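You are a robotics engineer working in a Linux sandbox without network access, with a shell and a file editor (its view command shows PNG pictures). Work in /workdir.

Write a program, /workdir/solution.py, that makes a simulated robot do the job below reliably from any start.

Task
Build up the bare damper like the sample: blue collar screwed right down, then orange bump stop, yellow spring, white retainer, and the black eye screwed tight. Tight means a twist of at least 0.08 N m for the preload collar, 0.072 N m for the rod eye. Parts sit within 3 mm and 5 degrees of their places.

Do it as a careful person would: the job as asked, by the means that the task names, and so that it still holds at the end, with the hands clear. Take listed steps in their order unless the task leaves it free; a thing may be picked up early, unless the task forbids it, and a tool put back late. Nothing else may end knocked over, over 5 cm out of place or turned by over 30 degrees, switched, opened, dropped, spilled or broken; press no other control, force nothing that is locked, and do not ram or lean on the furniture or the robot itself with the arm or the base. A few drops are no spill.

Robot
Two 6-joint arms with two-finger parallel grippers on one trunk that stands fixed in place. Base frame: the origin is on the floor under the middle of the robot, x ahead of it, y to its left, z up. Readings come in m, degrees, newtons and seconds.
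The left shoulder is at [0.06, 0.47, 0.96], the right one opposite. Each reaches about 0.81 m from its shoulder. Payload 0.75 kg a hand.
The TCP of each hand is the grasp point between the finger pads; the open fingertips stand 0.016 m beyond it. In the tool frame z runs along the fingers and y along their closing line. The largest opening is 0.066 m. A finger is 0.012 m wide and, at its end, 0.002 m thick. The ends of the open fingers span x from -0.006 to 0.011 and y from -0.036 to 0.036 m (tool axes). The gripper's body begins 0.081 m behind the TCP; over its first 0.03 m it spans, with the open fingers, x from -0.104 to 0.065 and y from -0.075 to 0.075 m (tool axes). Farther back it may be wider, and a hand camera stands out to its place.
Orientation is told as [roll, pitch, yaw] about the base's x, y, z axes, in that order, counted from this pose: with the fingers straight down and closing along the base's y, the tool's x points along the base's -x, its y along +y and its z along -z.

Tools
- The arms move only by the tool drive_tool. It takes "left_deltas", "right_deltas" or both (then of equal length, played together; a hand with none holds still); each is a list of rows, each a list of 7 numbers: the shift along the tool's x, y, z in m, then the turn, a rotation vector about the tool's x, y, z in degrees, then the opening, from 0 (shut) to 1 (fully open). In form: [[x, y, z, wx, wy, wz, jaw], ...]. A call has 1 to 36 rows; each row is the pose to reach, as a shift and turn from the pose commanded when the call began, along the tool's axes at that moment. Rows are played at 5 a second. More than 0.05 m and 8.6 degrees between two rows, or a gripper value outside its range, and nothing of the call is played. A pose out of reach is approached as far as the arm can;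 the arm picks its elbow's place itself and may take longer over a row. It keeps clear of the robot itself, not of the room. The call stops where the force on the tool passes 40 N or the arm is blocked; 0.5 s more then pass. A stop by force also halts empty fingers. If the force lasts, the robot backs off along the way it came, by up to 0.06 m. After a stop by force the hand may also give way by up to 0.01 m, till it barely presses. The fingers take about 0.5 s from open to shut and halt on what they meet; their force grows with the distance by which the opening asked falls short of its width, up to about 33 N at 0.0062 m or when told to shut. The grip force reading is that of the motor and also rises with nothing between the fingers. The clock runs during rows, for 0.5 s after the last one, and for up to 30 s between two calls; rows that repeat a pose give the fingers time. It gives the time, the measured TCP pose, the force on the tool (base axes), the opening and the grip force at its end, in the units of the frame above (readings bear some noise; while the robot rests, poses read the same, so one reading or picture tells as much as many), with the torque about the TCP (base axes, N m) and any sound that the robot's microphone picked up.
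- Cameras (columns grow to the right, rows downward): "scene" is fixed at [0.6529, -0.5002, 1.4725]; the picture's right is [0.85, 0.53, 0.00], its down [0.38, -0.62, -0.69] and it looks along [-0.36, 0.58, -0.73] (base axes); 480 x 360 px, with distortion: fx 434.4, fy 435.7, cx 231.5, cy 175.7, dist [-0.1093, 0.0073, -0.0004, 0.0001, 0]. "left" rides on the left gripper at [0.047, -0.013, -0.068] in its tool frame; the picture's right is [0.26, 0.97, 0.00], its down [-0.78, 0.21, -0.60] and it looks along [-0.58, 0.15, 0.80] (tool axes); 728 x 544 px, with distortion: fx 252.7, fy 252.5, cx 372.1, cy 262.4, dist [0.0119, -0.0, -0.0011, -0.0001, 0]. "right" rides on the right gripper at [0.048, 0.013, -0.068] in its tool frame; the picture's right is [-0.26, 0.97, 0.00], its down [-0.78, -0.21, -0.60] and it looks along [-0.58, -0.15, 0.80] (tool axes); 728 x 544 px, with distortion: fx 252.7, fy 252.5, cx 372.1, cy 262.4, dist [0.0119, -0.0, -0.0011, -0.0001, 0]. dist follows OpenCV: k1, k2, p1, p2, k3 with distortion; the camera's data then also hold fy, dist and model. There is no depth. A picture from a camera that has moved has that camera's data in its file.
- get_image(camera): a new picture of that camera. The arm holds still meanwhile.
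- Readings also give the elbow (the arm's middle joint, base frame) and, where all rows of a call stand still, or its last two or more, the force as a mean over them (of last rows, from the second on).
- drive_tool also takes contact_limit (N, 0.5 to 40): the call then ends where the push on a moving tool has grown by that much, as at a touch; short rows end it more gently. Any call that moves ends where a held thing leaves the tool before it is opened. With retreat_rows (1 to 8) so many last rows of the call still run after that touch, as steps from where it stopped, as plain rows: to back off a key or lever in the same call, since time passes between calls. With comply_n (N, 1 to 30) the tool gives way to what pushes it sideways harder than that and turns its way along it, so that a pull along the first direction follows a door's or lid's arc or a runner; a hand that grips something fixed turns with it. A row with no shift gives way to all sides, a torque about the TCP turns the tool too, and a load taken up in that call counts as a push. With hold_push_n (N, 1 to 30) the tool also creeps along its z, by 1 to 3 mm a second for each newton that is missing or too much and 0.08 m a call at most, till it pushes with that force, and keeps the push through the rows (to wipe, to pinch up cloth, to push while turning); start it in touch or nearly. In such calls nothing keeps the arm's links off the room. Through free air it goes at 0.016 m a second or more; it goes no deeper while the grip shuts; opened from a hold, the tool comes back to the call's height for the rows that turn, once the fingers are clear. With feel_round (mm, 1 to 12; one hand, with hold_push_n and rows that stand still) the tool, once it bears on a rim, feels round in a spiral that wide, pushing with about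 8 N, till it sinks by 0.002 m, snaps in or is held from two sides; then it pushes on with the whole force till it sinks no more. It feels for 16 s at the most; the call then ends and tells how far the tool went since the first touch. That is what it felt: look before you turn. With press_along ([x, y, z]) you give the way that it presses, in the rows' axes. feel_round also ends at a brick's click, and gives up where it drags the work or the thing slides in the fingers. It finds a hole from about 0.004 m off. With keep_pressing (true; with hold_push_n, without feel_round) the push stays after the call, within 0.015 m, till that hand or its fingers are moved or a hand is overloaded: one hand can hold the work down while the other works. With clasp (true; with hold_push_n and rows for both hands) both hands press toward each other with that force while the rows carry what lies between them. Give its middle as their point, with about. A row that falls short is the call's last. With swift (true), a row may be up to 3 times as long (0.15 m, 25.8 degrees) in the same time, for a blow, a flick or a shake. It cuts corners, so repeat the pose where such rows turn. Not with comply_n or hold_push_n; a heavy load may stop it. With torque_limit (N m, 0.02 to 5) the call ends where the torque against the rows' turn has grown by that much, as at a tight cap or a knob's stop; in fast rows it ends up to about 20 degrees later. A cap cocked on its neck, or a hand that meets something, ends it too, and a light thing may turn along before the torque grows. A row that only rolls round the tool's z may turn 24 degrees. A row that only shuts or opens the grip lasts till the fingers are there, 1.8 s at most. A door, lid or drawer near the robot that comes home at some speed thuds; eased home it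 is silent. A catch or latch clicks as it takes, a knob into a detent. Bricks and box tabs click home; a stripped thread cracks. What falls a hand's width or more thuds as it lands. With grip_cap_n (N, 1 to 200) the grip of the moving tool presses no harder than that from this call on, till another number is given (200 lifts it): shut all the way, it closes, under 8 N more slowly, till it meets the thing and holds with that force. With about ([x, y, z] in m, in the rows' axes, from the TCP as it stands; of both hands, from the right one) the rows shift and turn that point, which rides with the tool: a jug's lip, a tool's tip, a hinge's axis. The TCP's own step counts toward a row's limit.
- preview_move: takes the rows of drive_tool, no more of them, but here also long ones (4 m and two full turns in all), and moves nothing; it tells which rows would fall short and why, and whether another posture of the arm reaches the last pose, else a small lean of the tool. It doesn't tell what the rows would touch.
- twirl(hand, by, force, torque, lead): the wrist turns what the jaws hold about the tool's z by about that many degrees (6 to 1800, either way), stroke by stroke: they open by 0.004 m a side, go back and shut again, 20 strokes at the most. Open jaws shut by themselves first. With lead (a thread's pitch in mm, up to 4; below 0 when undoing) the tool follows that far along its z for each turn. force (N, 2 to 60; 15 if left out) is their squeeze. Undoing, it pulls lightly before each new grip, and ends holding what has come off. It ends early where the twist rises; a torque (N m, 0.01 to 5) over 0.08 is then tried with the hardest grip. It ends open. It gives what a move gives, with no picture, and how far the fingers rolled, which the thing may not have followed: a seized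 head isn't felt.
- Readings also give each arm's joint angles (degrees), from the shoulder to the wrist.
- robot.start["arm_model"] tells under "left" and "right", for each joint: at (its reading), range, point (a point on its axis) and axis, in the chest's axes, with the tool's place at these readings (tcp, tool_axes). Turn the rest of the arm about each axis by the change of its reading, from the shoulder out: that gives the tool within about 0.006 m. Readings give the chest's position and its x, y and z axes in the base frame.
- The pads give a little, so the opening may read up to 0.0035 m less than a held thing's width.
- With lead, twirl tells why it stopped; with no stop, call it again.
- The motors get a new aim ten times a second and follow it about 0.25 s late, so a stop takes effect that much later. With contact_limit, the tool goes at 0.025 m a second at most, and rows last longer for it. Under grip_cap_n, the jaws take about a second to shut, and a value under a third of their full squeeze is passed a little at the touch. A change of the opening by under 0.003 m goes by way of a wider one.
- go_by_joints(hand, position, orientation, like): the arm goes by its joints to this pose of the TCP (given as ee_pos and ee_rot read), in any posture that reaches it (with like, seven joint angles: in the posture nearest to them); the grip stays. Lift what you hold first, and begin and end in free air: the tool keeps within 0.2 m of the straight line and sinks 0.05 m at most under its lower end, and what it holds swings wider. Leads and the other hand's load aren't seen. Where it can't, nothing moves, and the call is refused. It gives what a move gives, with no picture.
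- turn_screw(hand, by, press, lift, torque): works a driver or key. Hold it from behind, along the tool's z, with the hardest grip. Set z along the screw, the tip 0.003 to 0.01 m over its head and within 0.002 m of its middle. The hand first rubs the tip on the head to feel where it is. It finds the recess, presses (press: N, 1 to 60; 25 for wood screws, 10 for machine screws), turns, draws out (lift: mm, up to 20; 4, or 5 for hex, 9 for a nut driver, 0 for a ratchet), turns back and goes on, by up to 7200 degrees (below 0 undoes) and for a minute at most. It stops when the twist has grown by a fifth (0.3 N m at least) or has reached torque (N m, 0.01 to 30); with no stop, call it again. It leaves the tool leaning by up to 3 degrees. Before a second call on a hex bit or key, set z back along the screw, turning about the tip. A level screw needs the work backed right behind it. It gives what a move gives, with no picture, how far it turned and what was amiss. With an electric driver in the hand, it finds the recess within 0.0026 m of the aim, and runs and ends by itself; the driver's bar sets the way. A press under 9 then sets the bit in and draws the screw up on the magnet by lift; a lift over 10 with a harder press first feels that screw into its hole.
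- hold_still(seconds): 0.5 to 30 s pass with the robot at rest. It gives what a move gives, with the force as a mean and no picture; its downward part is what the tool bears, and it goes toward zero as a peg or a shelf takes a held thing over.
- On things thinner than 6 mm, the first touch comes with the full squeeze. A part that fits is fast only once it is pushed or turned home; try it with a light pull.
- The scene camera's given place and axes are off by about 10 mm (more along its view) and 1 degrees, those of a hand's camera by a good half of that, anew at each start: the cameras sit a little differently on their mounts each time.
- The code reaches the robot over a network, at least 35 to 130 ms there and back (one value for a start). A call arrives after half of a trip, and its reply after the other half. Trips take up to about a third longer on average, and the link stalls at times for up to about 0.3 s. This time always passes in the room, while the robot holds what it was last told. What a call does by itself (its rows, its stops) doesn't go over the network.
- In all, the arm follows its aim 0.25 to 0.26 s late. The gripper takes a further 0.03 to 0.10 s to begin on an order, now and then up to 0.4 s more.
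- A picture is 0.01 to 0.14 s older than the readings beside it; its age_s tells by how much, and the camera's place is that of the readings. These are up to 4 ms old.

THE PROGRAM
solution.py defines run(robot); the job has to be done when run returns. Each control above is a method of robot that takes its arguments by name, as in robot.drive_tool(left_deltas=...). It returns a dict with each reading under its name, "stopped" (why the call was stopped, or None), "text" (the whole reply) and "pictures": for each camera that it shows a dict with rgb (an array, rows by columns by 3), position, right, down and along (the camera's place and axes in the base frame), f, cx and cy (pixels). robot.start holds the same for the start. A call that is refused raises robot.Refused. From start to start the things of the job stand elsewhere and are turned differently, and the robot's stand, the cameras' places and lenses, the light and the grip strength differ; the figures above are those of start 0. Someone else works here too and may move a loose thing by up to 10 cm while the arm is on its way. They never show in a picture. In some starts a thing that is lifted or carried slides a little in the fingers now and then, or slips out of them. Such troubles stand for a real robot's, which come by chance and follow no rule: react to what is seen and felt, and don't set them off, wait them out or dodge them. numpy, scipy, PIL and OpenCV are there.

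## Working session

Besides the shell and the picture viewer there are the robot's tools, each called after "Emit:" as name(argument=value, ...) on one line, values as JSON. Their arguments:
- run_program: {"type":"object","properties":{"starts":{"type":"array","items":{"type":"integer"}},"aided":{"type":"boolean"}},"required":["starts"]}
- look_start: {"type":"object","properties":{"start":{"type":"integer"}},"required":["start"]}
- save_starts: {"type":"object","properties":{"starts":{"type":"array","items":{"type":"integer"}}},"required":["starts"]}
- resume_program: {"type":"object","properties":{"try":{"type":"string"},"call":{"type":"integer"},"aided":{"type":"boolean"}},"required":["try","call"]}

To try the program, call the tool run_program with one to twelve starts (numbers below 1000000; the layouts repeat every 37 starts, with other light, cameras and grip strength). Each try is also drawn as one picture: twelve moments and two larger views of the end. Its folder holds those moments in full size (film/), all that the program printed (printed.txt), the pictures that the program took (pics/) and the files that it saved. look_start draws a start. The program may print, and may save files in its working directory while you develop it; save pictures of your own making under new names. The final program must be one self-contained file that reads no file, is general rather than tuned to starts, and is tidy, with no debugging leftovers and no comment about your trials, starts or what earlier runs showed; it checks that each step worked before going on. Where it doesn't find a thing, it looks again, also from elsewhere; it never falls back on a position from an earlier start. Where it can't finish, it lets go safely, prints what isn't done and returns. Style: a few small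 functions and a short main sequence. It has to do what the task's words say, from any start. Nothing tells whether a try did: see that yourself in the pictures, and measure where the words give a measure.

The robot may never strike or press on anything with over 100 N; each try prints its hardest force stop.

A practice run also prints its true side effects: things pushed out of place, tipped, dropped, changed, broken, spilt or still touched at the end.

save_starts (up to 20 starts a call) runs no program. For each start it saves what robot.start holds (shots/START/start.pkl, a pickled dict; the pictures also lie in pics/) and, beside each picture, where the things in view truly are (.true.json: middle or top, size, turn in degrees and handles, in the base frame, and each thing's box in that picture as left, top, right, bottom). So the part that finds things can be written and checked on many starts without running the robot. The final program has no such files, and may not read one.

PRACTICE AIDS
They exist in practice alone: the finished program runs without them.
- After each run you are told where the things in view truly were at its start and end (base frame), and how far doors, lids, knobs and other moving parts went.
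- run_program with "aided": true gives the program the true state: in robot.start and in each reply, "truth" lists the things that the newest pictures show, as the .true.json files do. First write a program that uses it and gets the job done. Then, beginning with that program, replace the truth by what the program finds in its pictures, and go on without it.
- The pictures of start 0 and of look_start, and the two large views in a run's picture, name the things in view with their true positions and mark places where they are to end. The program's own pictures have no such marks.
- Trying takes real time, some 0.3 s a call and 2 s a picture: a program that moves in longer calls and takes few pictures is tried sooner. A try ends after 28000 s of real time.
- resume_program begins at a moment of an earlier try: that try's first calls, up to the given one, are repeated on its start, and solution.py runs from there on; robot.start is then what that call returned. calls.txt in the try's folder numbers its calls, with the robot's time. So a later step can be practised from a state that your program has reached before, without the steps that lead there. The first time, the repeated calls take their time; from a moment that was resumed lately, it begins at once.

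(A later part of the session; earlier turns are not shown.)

```bash
cd /workdir; cat src/40_calibration.py src/50_parts.py
```

```text
# ---------------------------------------------------------------- the stands, and calibration on them

PLATE = np.array([0.028, 0.036, 0.0065])        # half sides and thickness
SCREWS = [(x, y, 0.0077) for x in (-0.02, 0.02) for y in (-0.028, 0.028)]
BLOCK, CAP, THREAD = (0.022, 0.007, 0.024), (0.0125, 0.024, 0.035), (0.011, 0.035, 0.0515)
BODY, ROD = (0.0103, 0.0515, 0.0865), (0.0029, 0.0865, 0.1335)
BUILT = (0.017, 0.035, 0.155)                   # all that a finished damper carries
SPREAD = np.r_[deg([1.5, 1, 1, 3, 2, 3]), [0.007] * 3, deg([0.7] * 3)]


def stand_edges(eye, cover):
    """The edges of a stand that show from the eye; `cover` lists cylinders that hide its column."""
    corners = PLATE[:2] * np.array([(1, 1), (-1, 1), (-1, -1), (1, -1)])
    edges = []
    for a, b in zip(corners, np.roll(corners, -1, axis=0)):
        height = 0 if (eye[:2] - a) @ (a + b) > 0 else PLATE[2]
        edges.append(segment((*a, height), (*b, height), 12))
    edges += [circle(0.0037, 0, np.arange(6) * np.pi / 3) + [*screw, 0, 0, 0] for screw in SCREWS]
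    edges += [flanks(*CAP, eye, 2), flanks(*THREAD, eye, 4), flanks(*BODY[:2], BODY[2] - 0.002, eye, 10),
              flanks(*ROD, eye, 12)]
    edges = np.vstack(edges)
    column = [(r + 0.002, low, high) for r, low, high in (BLOCK, CAP, THREAD, BODY, ROD)]
    flat = edges[:, 2] < 0.01
    return edges[~(flat & hidden(edges[:, :3], eye, column) | hidden(edges[:, :3], eye, [BODY, *cover]))]


def finger_outline(views):
    """Signed distance, on a threefold grid, from the open fingers: they stay dark while the scene changes."""
    brightest = np.max([view.colour.mean(axis=2) for view in views], axis=0)
    labels, _ = ndimage.label(cv2.resize(brightest, None, fx=3, fy=3, interpolation=cv2.INTER_CUBIC) > 0.62)
    scene = (labels == np.bincount(labels[labels > 0]).argmax()).astype(np.uint8)
    outside, inside = (cv2.distanceTransform(m, cv2.DIST_L2, cv2.DIST_MASK_PRECISE) for m in (scene, 1 - scene))
    return (outside - inside) / 3


def finger_misfit(view):
    points = np.vstack([segment(FINGER[i], FINGER[i + 1], 10)[:, :3] for i in (0, 2, 3)]) + [0, OPENING / 2, 0]
    pixels = view.pixels(np.r_[points, points * [1, -1, 1]], view.mount) * 3 + 1
    return ndimage.map_coordinates(view.arm.outline, pixels.T[::-1], order=1, mode="nearest")


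def match_features(views):
    """Rows of two view numbers and the two rays of a feature that both views show."""
    sift = cv2.SIFT_create(1000, contrastThreshold=0.02, enable_precise_upscale=True)
    features, rows = [], []
    for view in views:
        mask = (view.arm.outline[1::3, 1::3] > 6).astype(np.uint8)
        points, looks = sift.detectAndCompute(view.rgb.mean(axis=2).astype(np.uint8), mask)
        features.append((view.rays(np.array([p.pt for p in points])), np.sqrt(looks / looks.sum(1, keepdims=True))))
    for i, j in itertools.combinations(range(len(views)), 2):
        distance = 1 - features[i][1] @ features[j][1].T
        best, two = distance.argmin(axis=1), np.partition(distance, 1, axis=1)
        good = (two[:, 0] < 0.6 * two[:, 1]) & (distance.argmin(axis=0)[best] == np.arange(len(best)))
        rows.append(np.c_[np.tile([i, j], (good.sum(), 1)), features[i][0][good], features[j][0][best[good]]])
    return np.vstack(rows)


def feature_misfit(cameras, matches):
    """How far, in about pixels, the two rays of each match pass each other."""
    A, B = cameras[matches[:, 0].astype(int)], cameras[matches[:, 1].astype(int)]
    a, b = (np.einsum("nij,nj->ni", C[:, :3, :3], ray) for C, ray in ((A, matches[:, 2:5]), (B, matches[:, 5:8])))
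    across_a, across_b = (np.cross(A[:, :3, 3] - B[:, :3, 3], ray) for ray in (a, b))
    return 250 * (across_a * b).sum(axis=1) / np.sqrt((across_a ** 2 + across_b ** 2).sum(axis=1))


class Calibration:
    """Finds both arms' errors and the two stands from fingers, matched features and the stands' edges."""

    def __init__(self, arms, views):
        self.arms, self.views, self.first = arms, list(views), {view.arm: view for view in views}
        self.stands, self.covers, self.edges = np.zeros((0, 3)), [], []
        for arm in arms:
            arm.outline = finger_outline([view for view in views if view.arm is arm])
        self.matches = np.zeros((0, 8))
        for scale in (30, 5):
            self.adjust(scale)
        self.matches = match_features(views)
        for scale in (10, 4, 1.5, 0.5):
            self.adjust(scale)
        self.matches = self.matches[abs(feature_misfit(self.cameras(), self.matches)) < 3]

    def stand(self, number):
        x, y, yaw = self.stands[number]
        return pose((x, y, TABLE), turn(yaw * UP))

    def cameras(self):
        cameras = np.empty((len(self.views), 4, 4))
        for arm in self.arms:
            own = [i for i, view in enumerate(self.views) if view.arm is arm]
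            tools = arm.fk(np.array([self.views[i].q for i in own]) + arm.errors[:6])
            cameras[own] = tools @ np.array([self.views[i].seat for i in own]) @ step(arm.errors[6:])
        return cameras

    def adjust(self, scale):
        def residuals(x):
            self.arms[0].errors, self.arms[1].errors, self.stands = x[:12], x[12:24], x[24:].reshape(-1, 3)
            cameras, stands = self.cameras(), [inv(self.stand(k)) for k in range(len(self.stands))]
            terms = [x[:24] / spread[:24], 0.7 * soften(feature_misfit(cameras, self.matches), scale)]
            terms += [soften(finger_misfit(view), scale) * max(1, scale / 2) for view in self.first.values()]
            terms += [soften(misfit(self.views[i], stands[k] @ cameras[i], found), scale) * found[:, 7]
                      for i, k, found in self.edges]
            return np.concatenate(terms)

        spread = np.r_[SPREAD, SPREAD, np.tile([0.003, 0.003, 0.03], len(self.stands))]
        start = np.r_[self.arms[0].errors, self.arms[1].errors, self.stands.ravel()]
        residuals(least_squares(residuals, start, x_scale=spread, max_nfev=12, ftol=1e-3).x)

    def measure(self, i, reach):
        view = self.views[i]
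        for k, cover in enumerate(self.covers):
            camera = inv(self.stand(k)) @ view.camera
            if norm(camera[:3, 3]) < 0.4:
                found = find_edges(view, camera, stand_edges(camera[:3, 3], cover), reach, view.linear, view.free())
                if len(found) > 15:
                    yield i, k, found

    def sight(self, view, cover):
        """The damper's pose as one close view shows it, given the cylinders that hide some of it."""
        camera, x, image, free = inv(self.stand(0)) @ view.camera, np.zeros(6), view.linear, view.free()
        spread = np.r_[[0.001] * 3, deg([0.25] * 3)]
        for reach in (4, 2.5, 1.5):
            seen = camera @ step(x)
            found = find_edges(view, seen, stand_edges(seen[:3, 3], self.covers[0] + cover), reach, image, free)
            x = least_squares(lambda x: np.r_[soften(misfit(view, camera @ step(x), found), reach / 4) * found[:, 7],
                                              x / spread], x, x_scale=spread, max_nfev=8).x
        return view.camera @ inv(camera @ step(x))

    def place_stands(self, damper, sample):
        self.stands, self.covers = np.array([damper, sample]), [[], [BUILT]]
        for reach in (5, 3, 2, 1.5):
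            self.edges = [e for i in range(len(self.views)) for e in self.measure(i, reach)]
            self.adjust(reach / 4)


def band(size, inner, outer, yaw=None):
    """An averaging kernel between two circles (radii in mm) or, given a yaw, two outlines of the plate."""
    x, y = np.mgrid[-size:size + 1, -size:size + 1]
    distance = np.hypot(x, y)
    if yaw is not None:
        distance = np.maximum(abs(x * np.cos(yaw) + y * np.sin(yaw)) - 1000 * PLATE[0],
                              abs(y * np.cos(yaw) - x * np.sin(yaw)) - 1000 * PLATE[1])
    kernel = ((distance >= inner) & (distance <= outer)).astype(np.float32)
    return kernel / kernel.sum()


def find_stands(views, grid, top):
    """Place and yaw of the bare damper's stand and of the sample's: dark plates, the sample's under yellow."""
    dark, yaws = np.clip((0.7 - top.max(axis=2)) / 0.2, 0, 1), deg(np.arange(0, 180, 3))
    scores = np.array([cv2.filter2D(dark, -1, band(56, -7, -1, yaw) - band(56, 2, 7, yaw)) for yaw in yaws])
    best, stands = scores.max(axis=0), []
    for _ in range(2):
        i, j = np.unravel_index(best.argmax(), best.shape)
        if best[i, j] < 0.7:
            raise Failed("the damper and the sample were not both found")
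        stands.append([*grid[i, j], yaws[scores[:, i, j].argmax()]])
        best[norm(grid - grid[i, j], axis=2) < 0.05] = 0

    def yellowness(stand):
        patch = np.mgrid[-0.012:0.013:0.001, -0.012:0.013:0.001].T + stand[:2]
        colour = top_view(views, patch, 0.08)
        return np.mean(colour[..., 1] - colour[..., 2])

    return sorted(stands, key=yellowness)


# ---------------------------------------------------------------- finding the parts

class Part:
    """A loose part. Its frame has the origin in the middle of its foot and z along its axis."""

    def __init__(self, name, rings, bore, seat, tips, hold, lead_in=2.5, deeper=0):
        self.name, self.rings, self.bore = name, np.array(rings) / 1000, bore / 1000
        self.radius, self.height = self.rings[:, 0].max(), self.rings[:, 2].max()
        self.width = 2 * self.radius - 0.001    # what the opening reads when it is held
        self.seat = seat / 1000                 # its foot over the table when it is in place
        self.tips = tips / 1000                 # the lowest fingertip over its foot when it is picked up
        self.hold = hold / 1000                 # from the fingertips back to the middle of the grip
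        self.lead_in = lead_in / 1000           # sunk this far, it has found the rod
        self.deeper = deeper / 1000             # how much lower it is gripped for turning


COLLAR = Part("blue collar", [(16.4, 0, 9)], bore=11.3, seat=36.7, tips=1.5, hold=3.5, deeper=3)
STOP = Part("orange bump stop", [(7.8, 0, 12)], bore=2.9, seat=86.5, tips=2.5, hold=4.5)
SPRING = Part("yellow spring", [(14.5, 0, 74)], bore=12, seat=45.7, tips=48, hold=10)
RETAINER = Part("white retainer", [(11.5, 0, 5), (15.5, 5, 9)], bore=3.2, seat=114.7, tips=2, hold=3.5)
EYE = Part("black rod eye", [(7, 0, 16), (7, 16, 30)], bore=3, seat=125, tips=5, hold=5, lead_in=1.5)
PARTS = [COLLAR, STOP, SPRING, RETAINER, EYE]
GRID = np.moveaxis(np.mgrid[0.18:0.66:0.001, -0.42:0.40:0.001], 0, -1)


def likeness(part, colour):
    """From 0 to 1, how well colours (the table's white being 1, 1, 1) fit a part."""
    r, g, b = np.moveaxis(colour, -1, 0)
    orange = (r - g) / (r + g + 0.1)
    value = {COLLAR: lambda: ((b - r) / (b + r + 0.1) - 0.15) / 0.15,
             STOP: lambda: (orange - 0.12) / 0.08,
             SPRING: lambda: np.minimum((g - b) / (g + b + 0.1) - 0.06, 0.28 - 1.5 * orange) / 0.1,
             RETAINER: lambda: np.minimum(b - 0.4, 0.3 - abs(r - b)) / 0.15,
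             EYE: lambda: np.minimum(0.55 - np.maximum(r, b), 0.25 - abs(r - b)) / 0.15}[part]()
    value = np.clip(value, 0, 1).astype(np.float32)
    return cv2.morphologyEx(value, cv2.MORPH_CLOSE, np.ones((9, 9))) if part is SPRING else value


def outline(part, eye):
    """The edges of a part's outline seen from the eye (in its frame), each with the part on its left."""
    edges, facing = [], np.arctan2(eye[1], eye[0])
    for radius, low, high in part.rings:
        half = np.arccos(min(1, radius / norm(eye[:2])))
        near, far = np.linspace(-half, half, 18)[1:-1], np.linspace(half, 2 * np.pi - half, 22)[1:-1]
        edges.append(flanks(radius, low, high, eye, int(np.clip((high - low) * 800, 4, 20))))
        for height, above in ((low, -1), (high, 1)):
            behind = (eye[2] - height) * above > 0
            edges.append(circle(radius, height, facing + (far if behind else near)) * [1, 1, 1, *[-above * (-1) ** behind] * 3])
    edges = np.vstack(edges)
    points = edges[:, :3]
    beyond = ~hidden(points, eye, part.rings) & ~hidden(points, 2 * points - eye, part.rings)
    return edges[beyond]


def agreement(part, view, camera):
    """From 0 to 1, how much the view looks as if the part were there; None where it would not show."""
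    edges = outline(part, camera[:3, 3])
    pixels = view.pixels(edges[:, :3], camera)
    middle, free = view.pixels(part.height / 2 * UP, camera), view.free()
    own = likeness(part, view.colour)
    inner, outer = middle + 0.7 * (pixels - middle), pixels + unit(pixels - middle) * 0.004 * view.focus / norm(camera[:3, 3])
    shows = np.minimum(sample(free, inner[None], 0), sample(free, outer[None], 0))[0] > 0.99
    if shows.mean() < 0.3:
        return None
    inside, outside = (sample(own, p[None, shows]).mean() for p in (inner, outer))
    if part is RETAINER:
        grey, hole = view.colour.mean(axis=2), view.pixels(part.height * UP, camera)
        darkest = np.nanmin(sample(grey, hole + np.mgrid[-2:3, -2:3].T, 1))
        return inside * np.clip(3 * (1 - darkest / np.median(sample(grey, inner[None, shows]))), 0, 1)
    return inside * (1 - outside)


def candidates(part, top):
    """The likeliest places of a part in a top view, with their scores."""
    def mean(image, inner, outer):
        return cv2.filter2D(image, -1, band(int(outer) + 1, inner, outer), borderType=cv2.BORDER_CONSTANT)

    radius, bore, table = 1000 * part.radius, 1000 * part.bore, likeness(RETAINER, top)
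    if part is RETAINER:
        grey = top.mean(axis=2)
        face = mean(grey, bore + 2, radius - 2)
        rough = np.sqrt(abs(mean(grey ** 2, bore + 2, radius - 2) - face ** 2))
        scores = np.clip(2.5 * (face - mean(grey, 0, bore - 1) - 3 * rough) / (face + 0.1), 0, 1)
        scores *= mean(table, bore + 2, radius + 8) ** 2
    else:
        scores = mean(likeness(part, top), 0 if part in (SPRING, EYE) else bore + 0.5, radius)
        scores *= (0.1 + 0.9 * mean(table, radius + 3, radius + 10)) ** (1 if part is SPRING else 2)
    for _ in range(5):
        best = np.unravel_index(scores.argmax(), scores.shape)
        yield GRID[best], scores[best]
        scores[norm(GRID - GRID[best], axis=2) < 0.01] = 0


def rank_places(part, views, top, stands):
    """Places where the part may stand, best first, with how well the top view and the single views bear it out."""
    ranked = []
    for (x, y), score in candidates(part, top):
        place = pose((x, y, TABLE))
        votes = [agreement(part, view, inv(place) @ view.camera) for view in views]
        votes = [vote for vote in votes if vote is not None]
        if votes and norm(stands[:, :2] - (x, y), axis=1).min() > 0.03:
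            ranked.append((max(score, 0) ** 0.5 * np.percentile(votes, 35), place))
    return sorted(ranked, key=lambda entry: -entry[0])


def part_edges(part, eye):
    edges = outline(part, eye)
    if part is EYE:
        return edges[edges[:, 2] < part.rings[0, 2] - 0.001]
    if part is SPRING:
        return edges
    return np.r_[edges, circle(part.bore, part.height, np.arange(20) * np.pi / 10) * [1, 1, 1, -1, -1, -1]]


def best_shift(part, view, camera, within):
    """The sideways shift (in the part's frame, across the line of sight) that lays its outline on its colour."""
    edges = part_edges(part, camera[:3, 3])
    pixels, normals = edge_pixels(view, camera, edges)
    own = view.colour.mean(axis=2) if part is RETAINER else likeness(part, view.colour)
    own = cv2.GaussianBlur(np.where(view.free(), own, np.nan), (3, 3), 0)
    scale = norm(camera[:3, 3]) / view.focus[0]
    size = min(int(within / scale), 45)
    shifts = np.mgrid[-size:size + 1, -size:size + 1].reshape(2, -1).T
    contrast = np.nan_to_num(sample(own, pixels + 2 * normals + shifts[:, None]) - sample(own, pixels - 2 * normals + shifts[:, None]))
    if part is RETAINER:
        contrast = np.clip(contrast, -0.03, np.where(norm(edges[:, :2], axis=1) < 0.005, 0.5, 0.05))
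    middle = view.pixels(part.height / 2 * UP, camera)
    before, after = view.rays(np.array([middle, middle + shifts[contrast.sum(axis=1).argmax()]])) @ camera[:3, :3].T
    return before, after


def fit_part(part, sights, guess, spread, within):
    """The part's pose that fits its edges best.

    `sights` pairs views with their cameras' poses, in the same frame as `guess`. `spread` tells how far the
    guess may be off along and about that frame's axes; `within` how far it is sought for in the last view.
    """
    def placed(x):
        return pose(guess[:3, 3] + x[:3], turn(x[3:]) @ guess[:3, :3])

    def residuals(x, found, scale):
        terms = [soften(misfit(view, inv(placed(x)) @ camera, f), scale) * f[:, 7] for (view, camera), f in zip(sights, found)]
        return np.concatenate(terms + [x / spread])

    view, camera = sights[-1]
    own = inv(guess) @ camera
    before, after = (guess[:3, :3] @ ray for ray in best_shift(part, view, own, within))
    distance, across = norm(own[:3, 3] - part.height / 2 * UP), np.eye(3) - np.outer(after, after)
    weights = np.diag(1e-4 / np.array(spread[:3]))
    x = np.r_[np.linalg.lstsq(np.r_[across, weights], np.r_[-distance * across @ before, 0, 0, 0])[0], 0, 0, 0]
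    images = [(likeness(part, view.colour) if part is SPRING else view.linear, view.free()) for view, _ in sights]
    for reach in (4, 3, 2, 1.5):
        cameras = [inv(placed(x)) @ camera for _, camera in sights]
        found = [find_edges(view, camera, part_edges(part, camera[:3, 3]), reach, *image)
                 for (view, _), camera, image in zip(sights, cameras, images)]
        x = least_squares(residuals, x, x_scale=spread, args=(found, reach / 4), max_nfev=8).x
    return placed(x)
```

```bash
cd /workdir; cat src/60_plan.py src/70_hold.py src/80_job.py
```

```text
# ---------------------------------------------------------------- choosing grasps

LEANS = (25, 15, 35, 45, 5)                     # degrees by which the fingers point away from the camera's side
PAD = 0.003                                     # the middle of the pads along the tool's x


def grasp(part, lean):
    """The tool's pose in the frame of the part that it holds."""
    axes = attitude(0, -lean, 0)
    height = part.tips + part.hold * np.cos(deg(lean)) + 0.005 * np.sin(deg(lean))
    return pose(height * UP - axes @ [PAD, 0, 0.016 - part.hold], axes)


def spot(place, yaw, rise=0):
    """An upright frame at a place, or some way over it."""
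    return pose(np.asarray(place) + rise * UP, turn(yaw * UP))


def lattice(xs, ys, zs):
    return np.array(list(itertools.product(xs, ys, zs))) / 1000


HAND = np.vstack([lattice((-20, 8, 35), range(-75, 76, 15), (-78, -100)), lattice((45, 58, 70), (-30, -10, 10, 30), (-62, -90)),
                  lattice((-104, -80, -55), (-22, 0, 22), (-100, -135)),
                  lattice((-35, 0, 35), (-40, 0, 40), range(-120, -241, -30))])


def hand_points(opening):
    """Points on the hand, in the tool's frame."""
    finger = np.vstack([lattice(np.linspace(-3 - 25 * s, 9 + 22 * s, 3), (0, 2 + 22 * s), [16 - 70 * s])
                        for s in np.linspace(0, 1, 8)]) + [0, opening / 2, 0]
    return np.vstack([finger, finger * [1, -1, 1], HAND])


def clearance(arm, T, points, posts):
    """The least distance from the hand and forearm to upright posts (rows of x, y, radius, top)."""
    forearm = arm.points[1] + np.outer(np.linspace(0.7, 1, 7), arm.wrist(T)) - 0.035 * UP
    points = np.r_[carry(T, points), forearm]
    posts = posts[norm(posts[:, :2] - T[:2, 3], axis=1) < 0.3]
    aside = norm(points[:, None, :2] - posts[:, :2], axis=2) - posts[:, 2]
    return np.maximum(aside, points[:, 2:] - TABLE - posts[:, 3]).min(initial=1)


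def crowding(room):
    return np.inf if room < 0.002 else 3 * max(0, 1 - room / 0.014)


def best_pick(arm, part, place, lean, posts):
    """The cost and yaw of the best way to stand the hand round a part on the table."""
    best, hold, points = (np.inf, 0), grasp(part, lean), hand_points(2 * part.radius + 0.018)
    for swing in sorted(range(-120, 121, 15), key=abs):
        yaw, cost = arm.heading(place) + deg(swing), abs(swing) / 90
        poses = [spot(place, yaw, rise) @ hold for rise in (0, 0.03, 0.07, 0.11, 0.15)]
        if cost < best[0] and max(arm.overreach(T) for T in poses[:2]) < 0:
            cost += crowding(min(clearance(arm, arm.drawn_in(T), points, posts) for T in poses))
            best = min(best, (cost, yaw))
    return best


def mount_yaws(arm, part, foot, lean, posts):
    """The widest run of yaws at which the hand can lead a part from over the rod down to its seat."""
    hold, points, runs = grasp(part, lean), hand_points(2 * part.radius + 0.02), [[]]
    for yaw in arm.heading(foot) + deg(np.arange(-75, 76, 5)):
        low, high = (spot(foot, yaw, rise) @ hold for rise in (part.seat, ROD[2] + 0.015))
        if max(arm.overreach(low), arm.overreach(high)) < 0 and clearance(arm, low, points, posts) > 0.012:
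            runs[-1].append(yaw)
        else:
            runs.append([])
    return max(runs, key=len)


def mount_cost(part, yaws):
    if len(yaws) < (13 if part in (COLLAR, EYE) else 3):
        return np.inf
    return max(0, 2.5 - yaws[-1] + yaws[0]) * (1.5 if part in (COLLAR, EYE) else 0.5)


# ---------------------------------------------------------------- a part in the hand

IN_HAND = [0.003, 0.0007, 0.003, 0.01, 0.03, 0.01]
PECKS = [(0, 0), (-1, 0), (1, 0), (0, 0), (-2, 0), (0, 1), (0, -1), (2, 0), (-3, 0), (-1.5, 1.2), (-1.5, -1.2),
         (1.5, 1.2), (1.5, -1.2), (3, 0), (-4, 0), (4, 0)]      # mm, away from the camera and across
PITCH, TWIST = 0.001, 0.16                      # of both threads; the torque that ends a stroke


class Hold:
    """A part between the fingers of an arm, and the work on the damper with it."""

    def __init__(self, arm, part, seat, yaws):
        self.arm, self.part, self.seat, self.yaws = arm, part, seat, yaws
        self.foot, self.yaw = None, yaws[len(yaws) // 2]

    @property
    def place(self):
        return self.arm.tool @ self.seat

    @property
    def height(self):
        return self.place[2, 3] - self.foot[2]

    def at(self, height, yaw=None, aside=(0, 0)):
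        """The tool's pose for the part on the damper's axis."""
        return spot(self.foot, self.yaw if yaw is None else yaw, height) @ pose((*aside, 0)) @ inv(self.seat)

    def feel(self):
        if abs(self.arm.width - self.part.width) > 0.004:
            raise Lost(f"the {self.part.name} is not in the fingers")

    def look(self, calibration):
        """Follows any slide of the part in the fingers, and finds the damper's axis at the part's height."""
        self.feel()
        view = View(self.arm)
        seen = fit_part(self.part, [(view, view.mount)], self.seat, IN_HAND, 0.008)
        ray = unit(self.seat[:3, 3] - view.mount[:3, 3])
        slide = seen[:3, 3] - self.seat[:3, 3]
        print('  in hand', (gap(seen, self.seat) * 1000).round(1), 'across', (norm(np.cross(slide, ray)) * 1000).round(1), 'along', (slide @ ray * 1000).round(1))
        if norm(np.cross(slide, ray)) > 0.001:
            self.seat = seen
        if calibration:
            height = self.place[2, 3] - TABLE
            stand = calibration.sight(view, [(self.part.radius, height, height + self.part.height)])
            self.foot = carry(stand, (height - 0.012) * UP) - (height - 0.012) * UP
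            print('  sight', ((self.foot - calibration.stand(0)[:3, 3]) * 1000).round(1))

    def lower(self, height, pace=0.004, **options):
        self.arm.move(self.at(height), pace, rest=2, **options)
        self.feel()

    def peck(self, top, aside):
        """Lines the part up just over a height and lets the shoulder alone lower it; True if it goes on."""
        arm, point = self.arm, self.seat[:3, 3]
        T, J = arm.jacobian(arm.q + arm.errors[:6])
        way = J[:3, 1] + np.cross(J[3:, 1], T[:3, :3] @ point)
        entry = carry(self.at(top, aside=aside), point)
        arm.settle(entry + 0.005 * way / way[2], point, within=(0.0006, 0.002), tries=6)
        before = self.place[:3, 3]
        arm.lead[1:3] = 1, 0
        aim = np.r_[arm.aim[0], (arm.q + arm.lag(arm.lead))[1:3], arm.aim[3:]]
        for depth in (0.004, 0.003, 0.003):
            aim[1] += (top - depth - self.height) / way[2] if depth == 0.004 else -depth / way[2]
            arm.drive([(arm.aim + aim) / 2] + [aim] * 3, free=False)
            print('  peck', aside, ((before - self.foot) @ turn(self.yaw * UP) * 1000).round(1), ((self.place[:3, 3] - self.foot) @ turn(self.yaw * UP) * 1000).round(1), arm.reply[arm.name + '_ft_force'])
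            if self.height < top - self.part.lead_in:
                return True
        return False

    def slip_over(self, top, calibration):
        """Brings the part's hole over what ends at that height, and feels for it in a growing pattern."""
        for count, aside in enumerate(PECKS):
            self.lower(top + 0.011, free=count == 0)
            if count % 4 == 0:
                self.look(calibration)
            if self.peck(top, np.array(aside) / 1000):
                return
        self.lower(top + 0.011, free=False)
        raise Failed(f"the {self.part.name} does not go on")

    def swing(self, yaw, height, **options):
        """Turns the hand about the damper's axis."""
        start, last = self.height, self.yaw + (yaw_of(self.place) - self.yaw + np.pi) % (2 * np.pi) - np.pi
        steps = np.linspace(0, 1, int(abs(yaw - last) / deg(7.5)) + 2)[1:]
        self.yaw = yaw
        return self.arm.follow([self.at(start + (height - start) * min(1, 3 * s), last + s * (yaw - last))
                                for s in steps], **options)

    def screw(self):
        """Turns the part stroke by stroke until two strokes in a row meet the thread's end."""
        arm, height, stops = self.arm, self.height, 0
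        self.swing(self.yaws[-1], height - 0.001, free=False)
        for stroke in range(int(8 * 2 * np.pi / (self.yaws[-1] - self.yaws[0]))):
            stopped = self.swing(self.yaws[0], self.height - (0.003 if stroke < 2 else 0.001), free=False, torque_limit=TWIST)["stopped"]
            print('  stroke', stroke, ((self.place[:3, 3] - self.foot) * 1000).round(1), round(np.degrees(yaw_of(self.place))), arm.width, (stopped or '')[:40], TRUTH(self.part))
            stops = stops + 1 if stopped and "torque" in stopped else 0
            arm.grip(2 * self.part.radius + 0.012)
            if stops == 2:
                return
            height = max(self.part.seat, height - PITCH * (self.yaws[-1] - self.yaws[0]) / (2 * np.pi))
            self.swing(self.yaws[-1], height - self.part.deeper)
            arm.settle(self.foot + (height - self.part.deeper) * UP, self.seat[:3, 3], within=(0.002, 0.003), tries=4)
            arm.grip(0)
            self.feel()
        raise Failed(f"the {self.part.name} does not get tight")


# ---------------------------------------------------------------- the job

SURVEY = [((0.30, 0.20, 1.02), (0, -15, -20)), ((0.28, 0.10, 1.00), (0, -20, 5)), ((0.36, 0.06, 0.97), (0, -10, 45)),
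          ((0.34, 0.00, 0.98), (0, -5, -55)), ((0.42, 0.10, 0.97), (15, 10, -45)), ((0.45, 0.12, 0.98), (0, -15, -100)),
          ((0.50, 0.20, 0.98), (0, -20, -140)), ((0.32, 0.22, 0.96), (0, -35, -55))]      # for the left arm
CLEAR = 0.175                                   # height over the table at which things may pass anywhere
ON_TABLE = [0.01, 0.01, 0.001, 1e-4, 1e-4, 1e-4]


def mirrored(arm, position, angles):
    return pose(np.multiply(position, [1, arm.side, 1]), attitude(*np.multiply(angles, [arm.side, 1, arm.side])))


class Bench:
    """What is known of the arms and of the things on the table."""

    def __init__(self, robot):
        self.arms = [Arm(robot, "right"), Arm(robot, "left")]
        self.places, self.mounted, self.clutter = {}, [], np.zeros((0, 4))

    def park(self, arm):
        home = mirrored(arm, (0.25, 0.38, 1.05), (0, 0, 0))
        if norm(gap(home, arm.tool)[:3]) > 0.05:
            arm.move(home, pace=0.045)

    def use(self, arm):
        self.park(self.arms[arm is self.arms[0]])

    def tour(self, arm, stations):
        self.use(arm)
        for position, angles in stations:
            arm.move(mirrored(arm, position, angles), pace=0.045, jaw=OPENING, rest=4)
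            yield View(arm)

    def survey(self):
        views = [view for arm in self.arms for view in self.tour(arm, SURVEY)]
        self.calibration = Calibration(self.arms, views)
        self.calibration.place_stands(*find_stands(views, GRID, top_view(views, GRID, 0.006)))
        self.take_stock(views)

    def take_stock(self, views):
        top, stands = top_view(views, GRID, 0.009), self.calibration.stands
        for part in PARTS:
            if part not in self.mounted:
                ranked = rank_places(part, views, top, stands)
                self.places[part] = ranked[0][1][:3, 3] if ranked and ranked[0][0] > 0.45 else None
        self.bare = cv2.erode(likeness(RETAINER, top), np.ones((3, 3))) > 0.5
        cells = GRID[::8, ::8][(cv2.blur(top[..., 0], (5, 5)) < 0.5)[::8, ::8] & (top[::8, ::8, 0] > 0)]
        for x, y, radius, _ in self.posts(clutter=False):
            cells = cells[norm(cells - (x, y), axis=1) > radius + 0.008]
        self.clutter = np.c_[cells, np.tile([0.006, 0.055], (len(cells), 1))]

    @property
    def foot(self):
        """The middle of the damper's stand, on the table."""
        return self.calibration.stand(0)[:3, 3]

    def posts(self, without=None, damper=True, clutter=True):
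        """What stands on the table, as rows of x, y, radius and top."""
        rows = [(*place[:2], part.radius + 0.001, part.height) for part, place in self.places.items()
                if part is not without and place is not None]
        for k in range(not damper, 2):
            shapes = [(0.044, 0.008), (BLOCK[0], BLOCK[2]), (CAP[0], BODY[2]), (ROD[0], ROD[2])]
            shapes += [(radius, top) for radius, _, top in self.calibration.covers[k]]
            rows += [(*self.calibration.stands[k, :2], *shape) for shape in shapes]
        return np.vstack([rows] + [self.clutter] * clutter)

    def plan(self, part):
        """The cheapest way to bring a part to the damper: cost, arm, lean, yaw at the table, yaws at the damper."""
        ways = []
        for arm, lean in itertools.product(self.arms, LEANS):
            yaws = mount_yaws(arm, part, self.foot, lean, self.posts(part, damper=False))
            cost = mount_cost(part, yaws) + abs(lean - LEANS[0]) / 12
            if cost < min([way[0] for way in ways], default=np.inf):
                extra, yaw = best_pick(arm, part, self.places[part], lean, self.posts(part))
                ways.append((cost + extra, arm, lean, yaw, yaws))
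        return min(ways, key=lambda way: way[0])

    def travel(self, arm, T, below=0.02, **options):
        """Goes to a pose over all things; `below` is how far the load hangs under the TCP."""
        height = TABLE + CLEAR + below
        for end in (arm.tool, T):
            arm.move(arm.drawn_in(pose(max(0, height - end[2, 3]) * UP) @ end), **options)
        arm.move(T, rest=3, **options)

    def pick(self, part):
        """Goes down on a part, looking at it on the way, and lifts it."""
        cost, arm, lean, yaw, yaws = self.plan(part)
        print(part.name, 'plan', round(cost, 2), arm.name, lean, round(np.degrees(yaw)), np.degrees([yaws[0], yaws[-1]]).round())
        hold, place, views = grasp(part, lean), pose(self.places[part]), []
        self.use(arm)
        self.travel(arm, arm.drawn_in(spot(place[:3, 3], yaw, 0.05 if part is SPRING else 0.075) @ hold), jaw=OPENING)
        for rise, within in ((0.028, 0.012), (0.007, 0.008), (0, 0.005)):
            views.append(View(arm))
            place = fit_part(part, [(view, view.camera) for view in views], place, ON_TABLE, within)
            match = agreement(part, views[-1], inv(place) @ views[-1].camera) or 0
            print('  place', (place[:3, 3] * 1000).round(1), round(match, 2), TRUTH(part))
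            if match < 0.4:
                raise Lost(f"the {part.name} is not where it was")
            target = spot(place[:3, 3], yaw, rise) @ hold
            if rise:
                arm.move(target, pace=0.008, rest=2, jaw=2 * part.radius + 0.018)
            arm.settle(target[:3, 3], within=(0.002, 0.004) if rise else (0.0008, 0.001))
        arm.grip(0)
        print('  grip', (gap(target, arm.tool) * 1000).round(1), arm.width)
        seat = inv(arm.tool) @ spot(place[:3, 3], yaw)
        seat[1, 3] = 0
        held = Hold(arm, part, seat, yaws)
        held.feel()
        arm.move(pose(0.03 * UP) @ arm.tool, pace=0.008, rest=3)
        held.look(None)
        return held

    def mount(self, held):
        """Carries a part to the damper and leads it down the rod."""
        part, held.foot = held.part, self.foot
        self.travel(held.arm, held.at(ROD[2] + 0.02), below=inv(held.seat)[2, 3])
        for top in {COLLAR: [BODY[2]], SPRING: [BODY[2] + STOP.height]}.get(part, [ROD[2]]):
            held.slip_over(top, self.calibration)
        goal = part.seat + (0.003 if part in (COLLAR, EYE) else 0)
        held.lower(goal, free=False)
        print('  down', ((held.place[:3, 3] - held.foot) * 1000).round(1), held.arm.reply[held.arm.name + '_ft_force'], TRUTH(part))

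    def install(self, part):
        held = self.pick(part)
        CHECK('picked', part, (self, held))
        self.finish(held)

    def finish(self, held):
        part, arm = held.part, held.arm
        self.mount(held)
        CHECK('down', part, (self, held))
        View(arm)
        if part in (COLLAR, EYE):
            held.screw()
        arm.grip(2 * part.radius + 0.02)
        View(arm)
        arm.move(arm.drawn_in(pose((TABLE + CLEAR + 0.02 - arm.tool[2, 3]) * UP) @ arm.tool), pace=0.015, rest=3)
        View(arm)
        print('  done', TRUTH(part))
        self.mounted.append(part)
        self.places.pop(part)
        self.calibration.covers[0].append((part.radius, part.seat, part.seat + part.height))
        CHECK('done', part, self)
```

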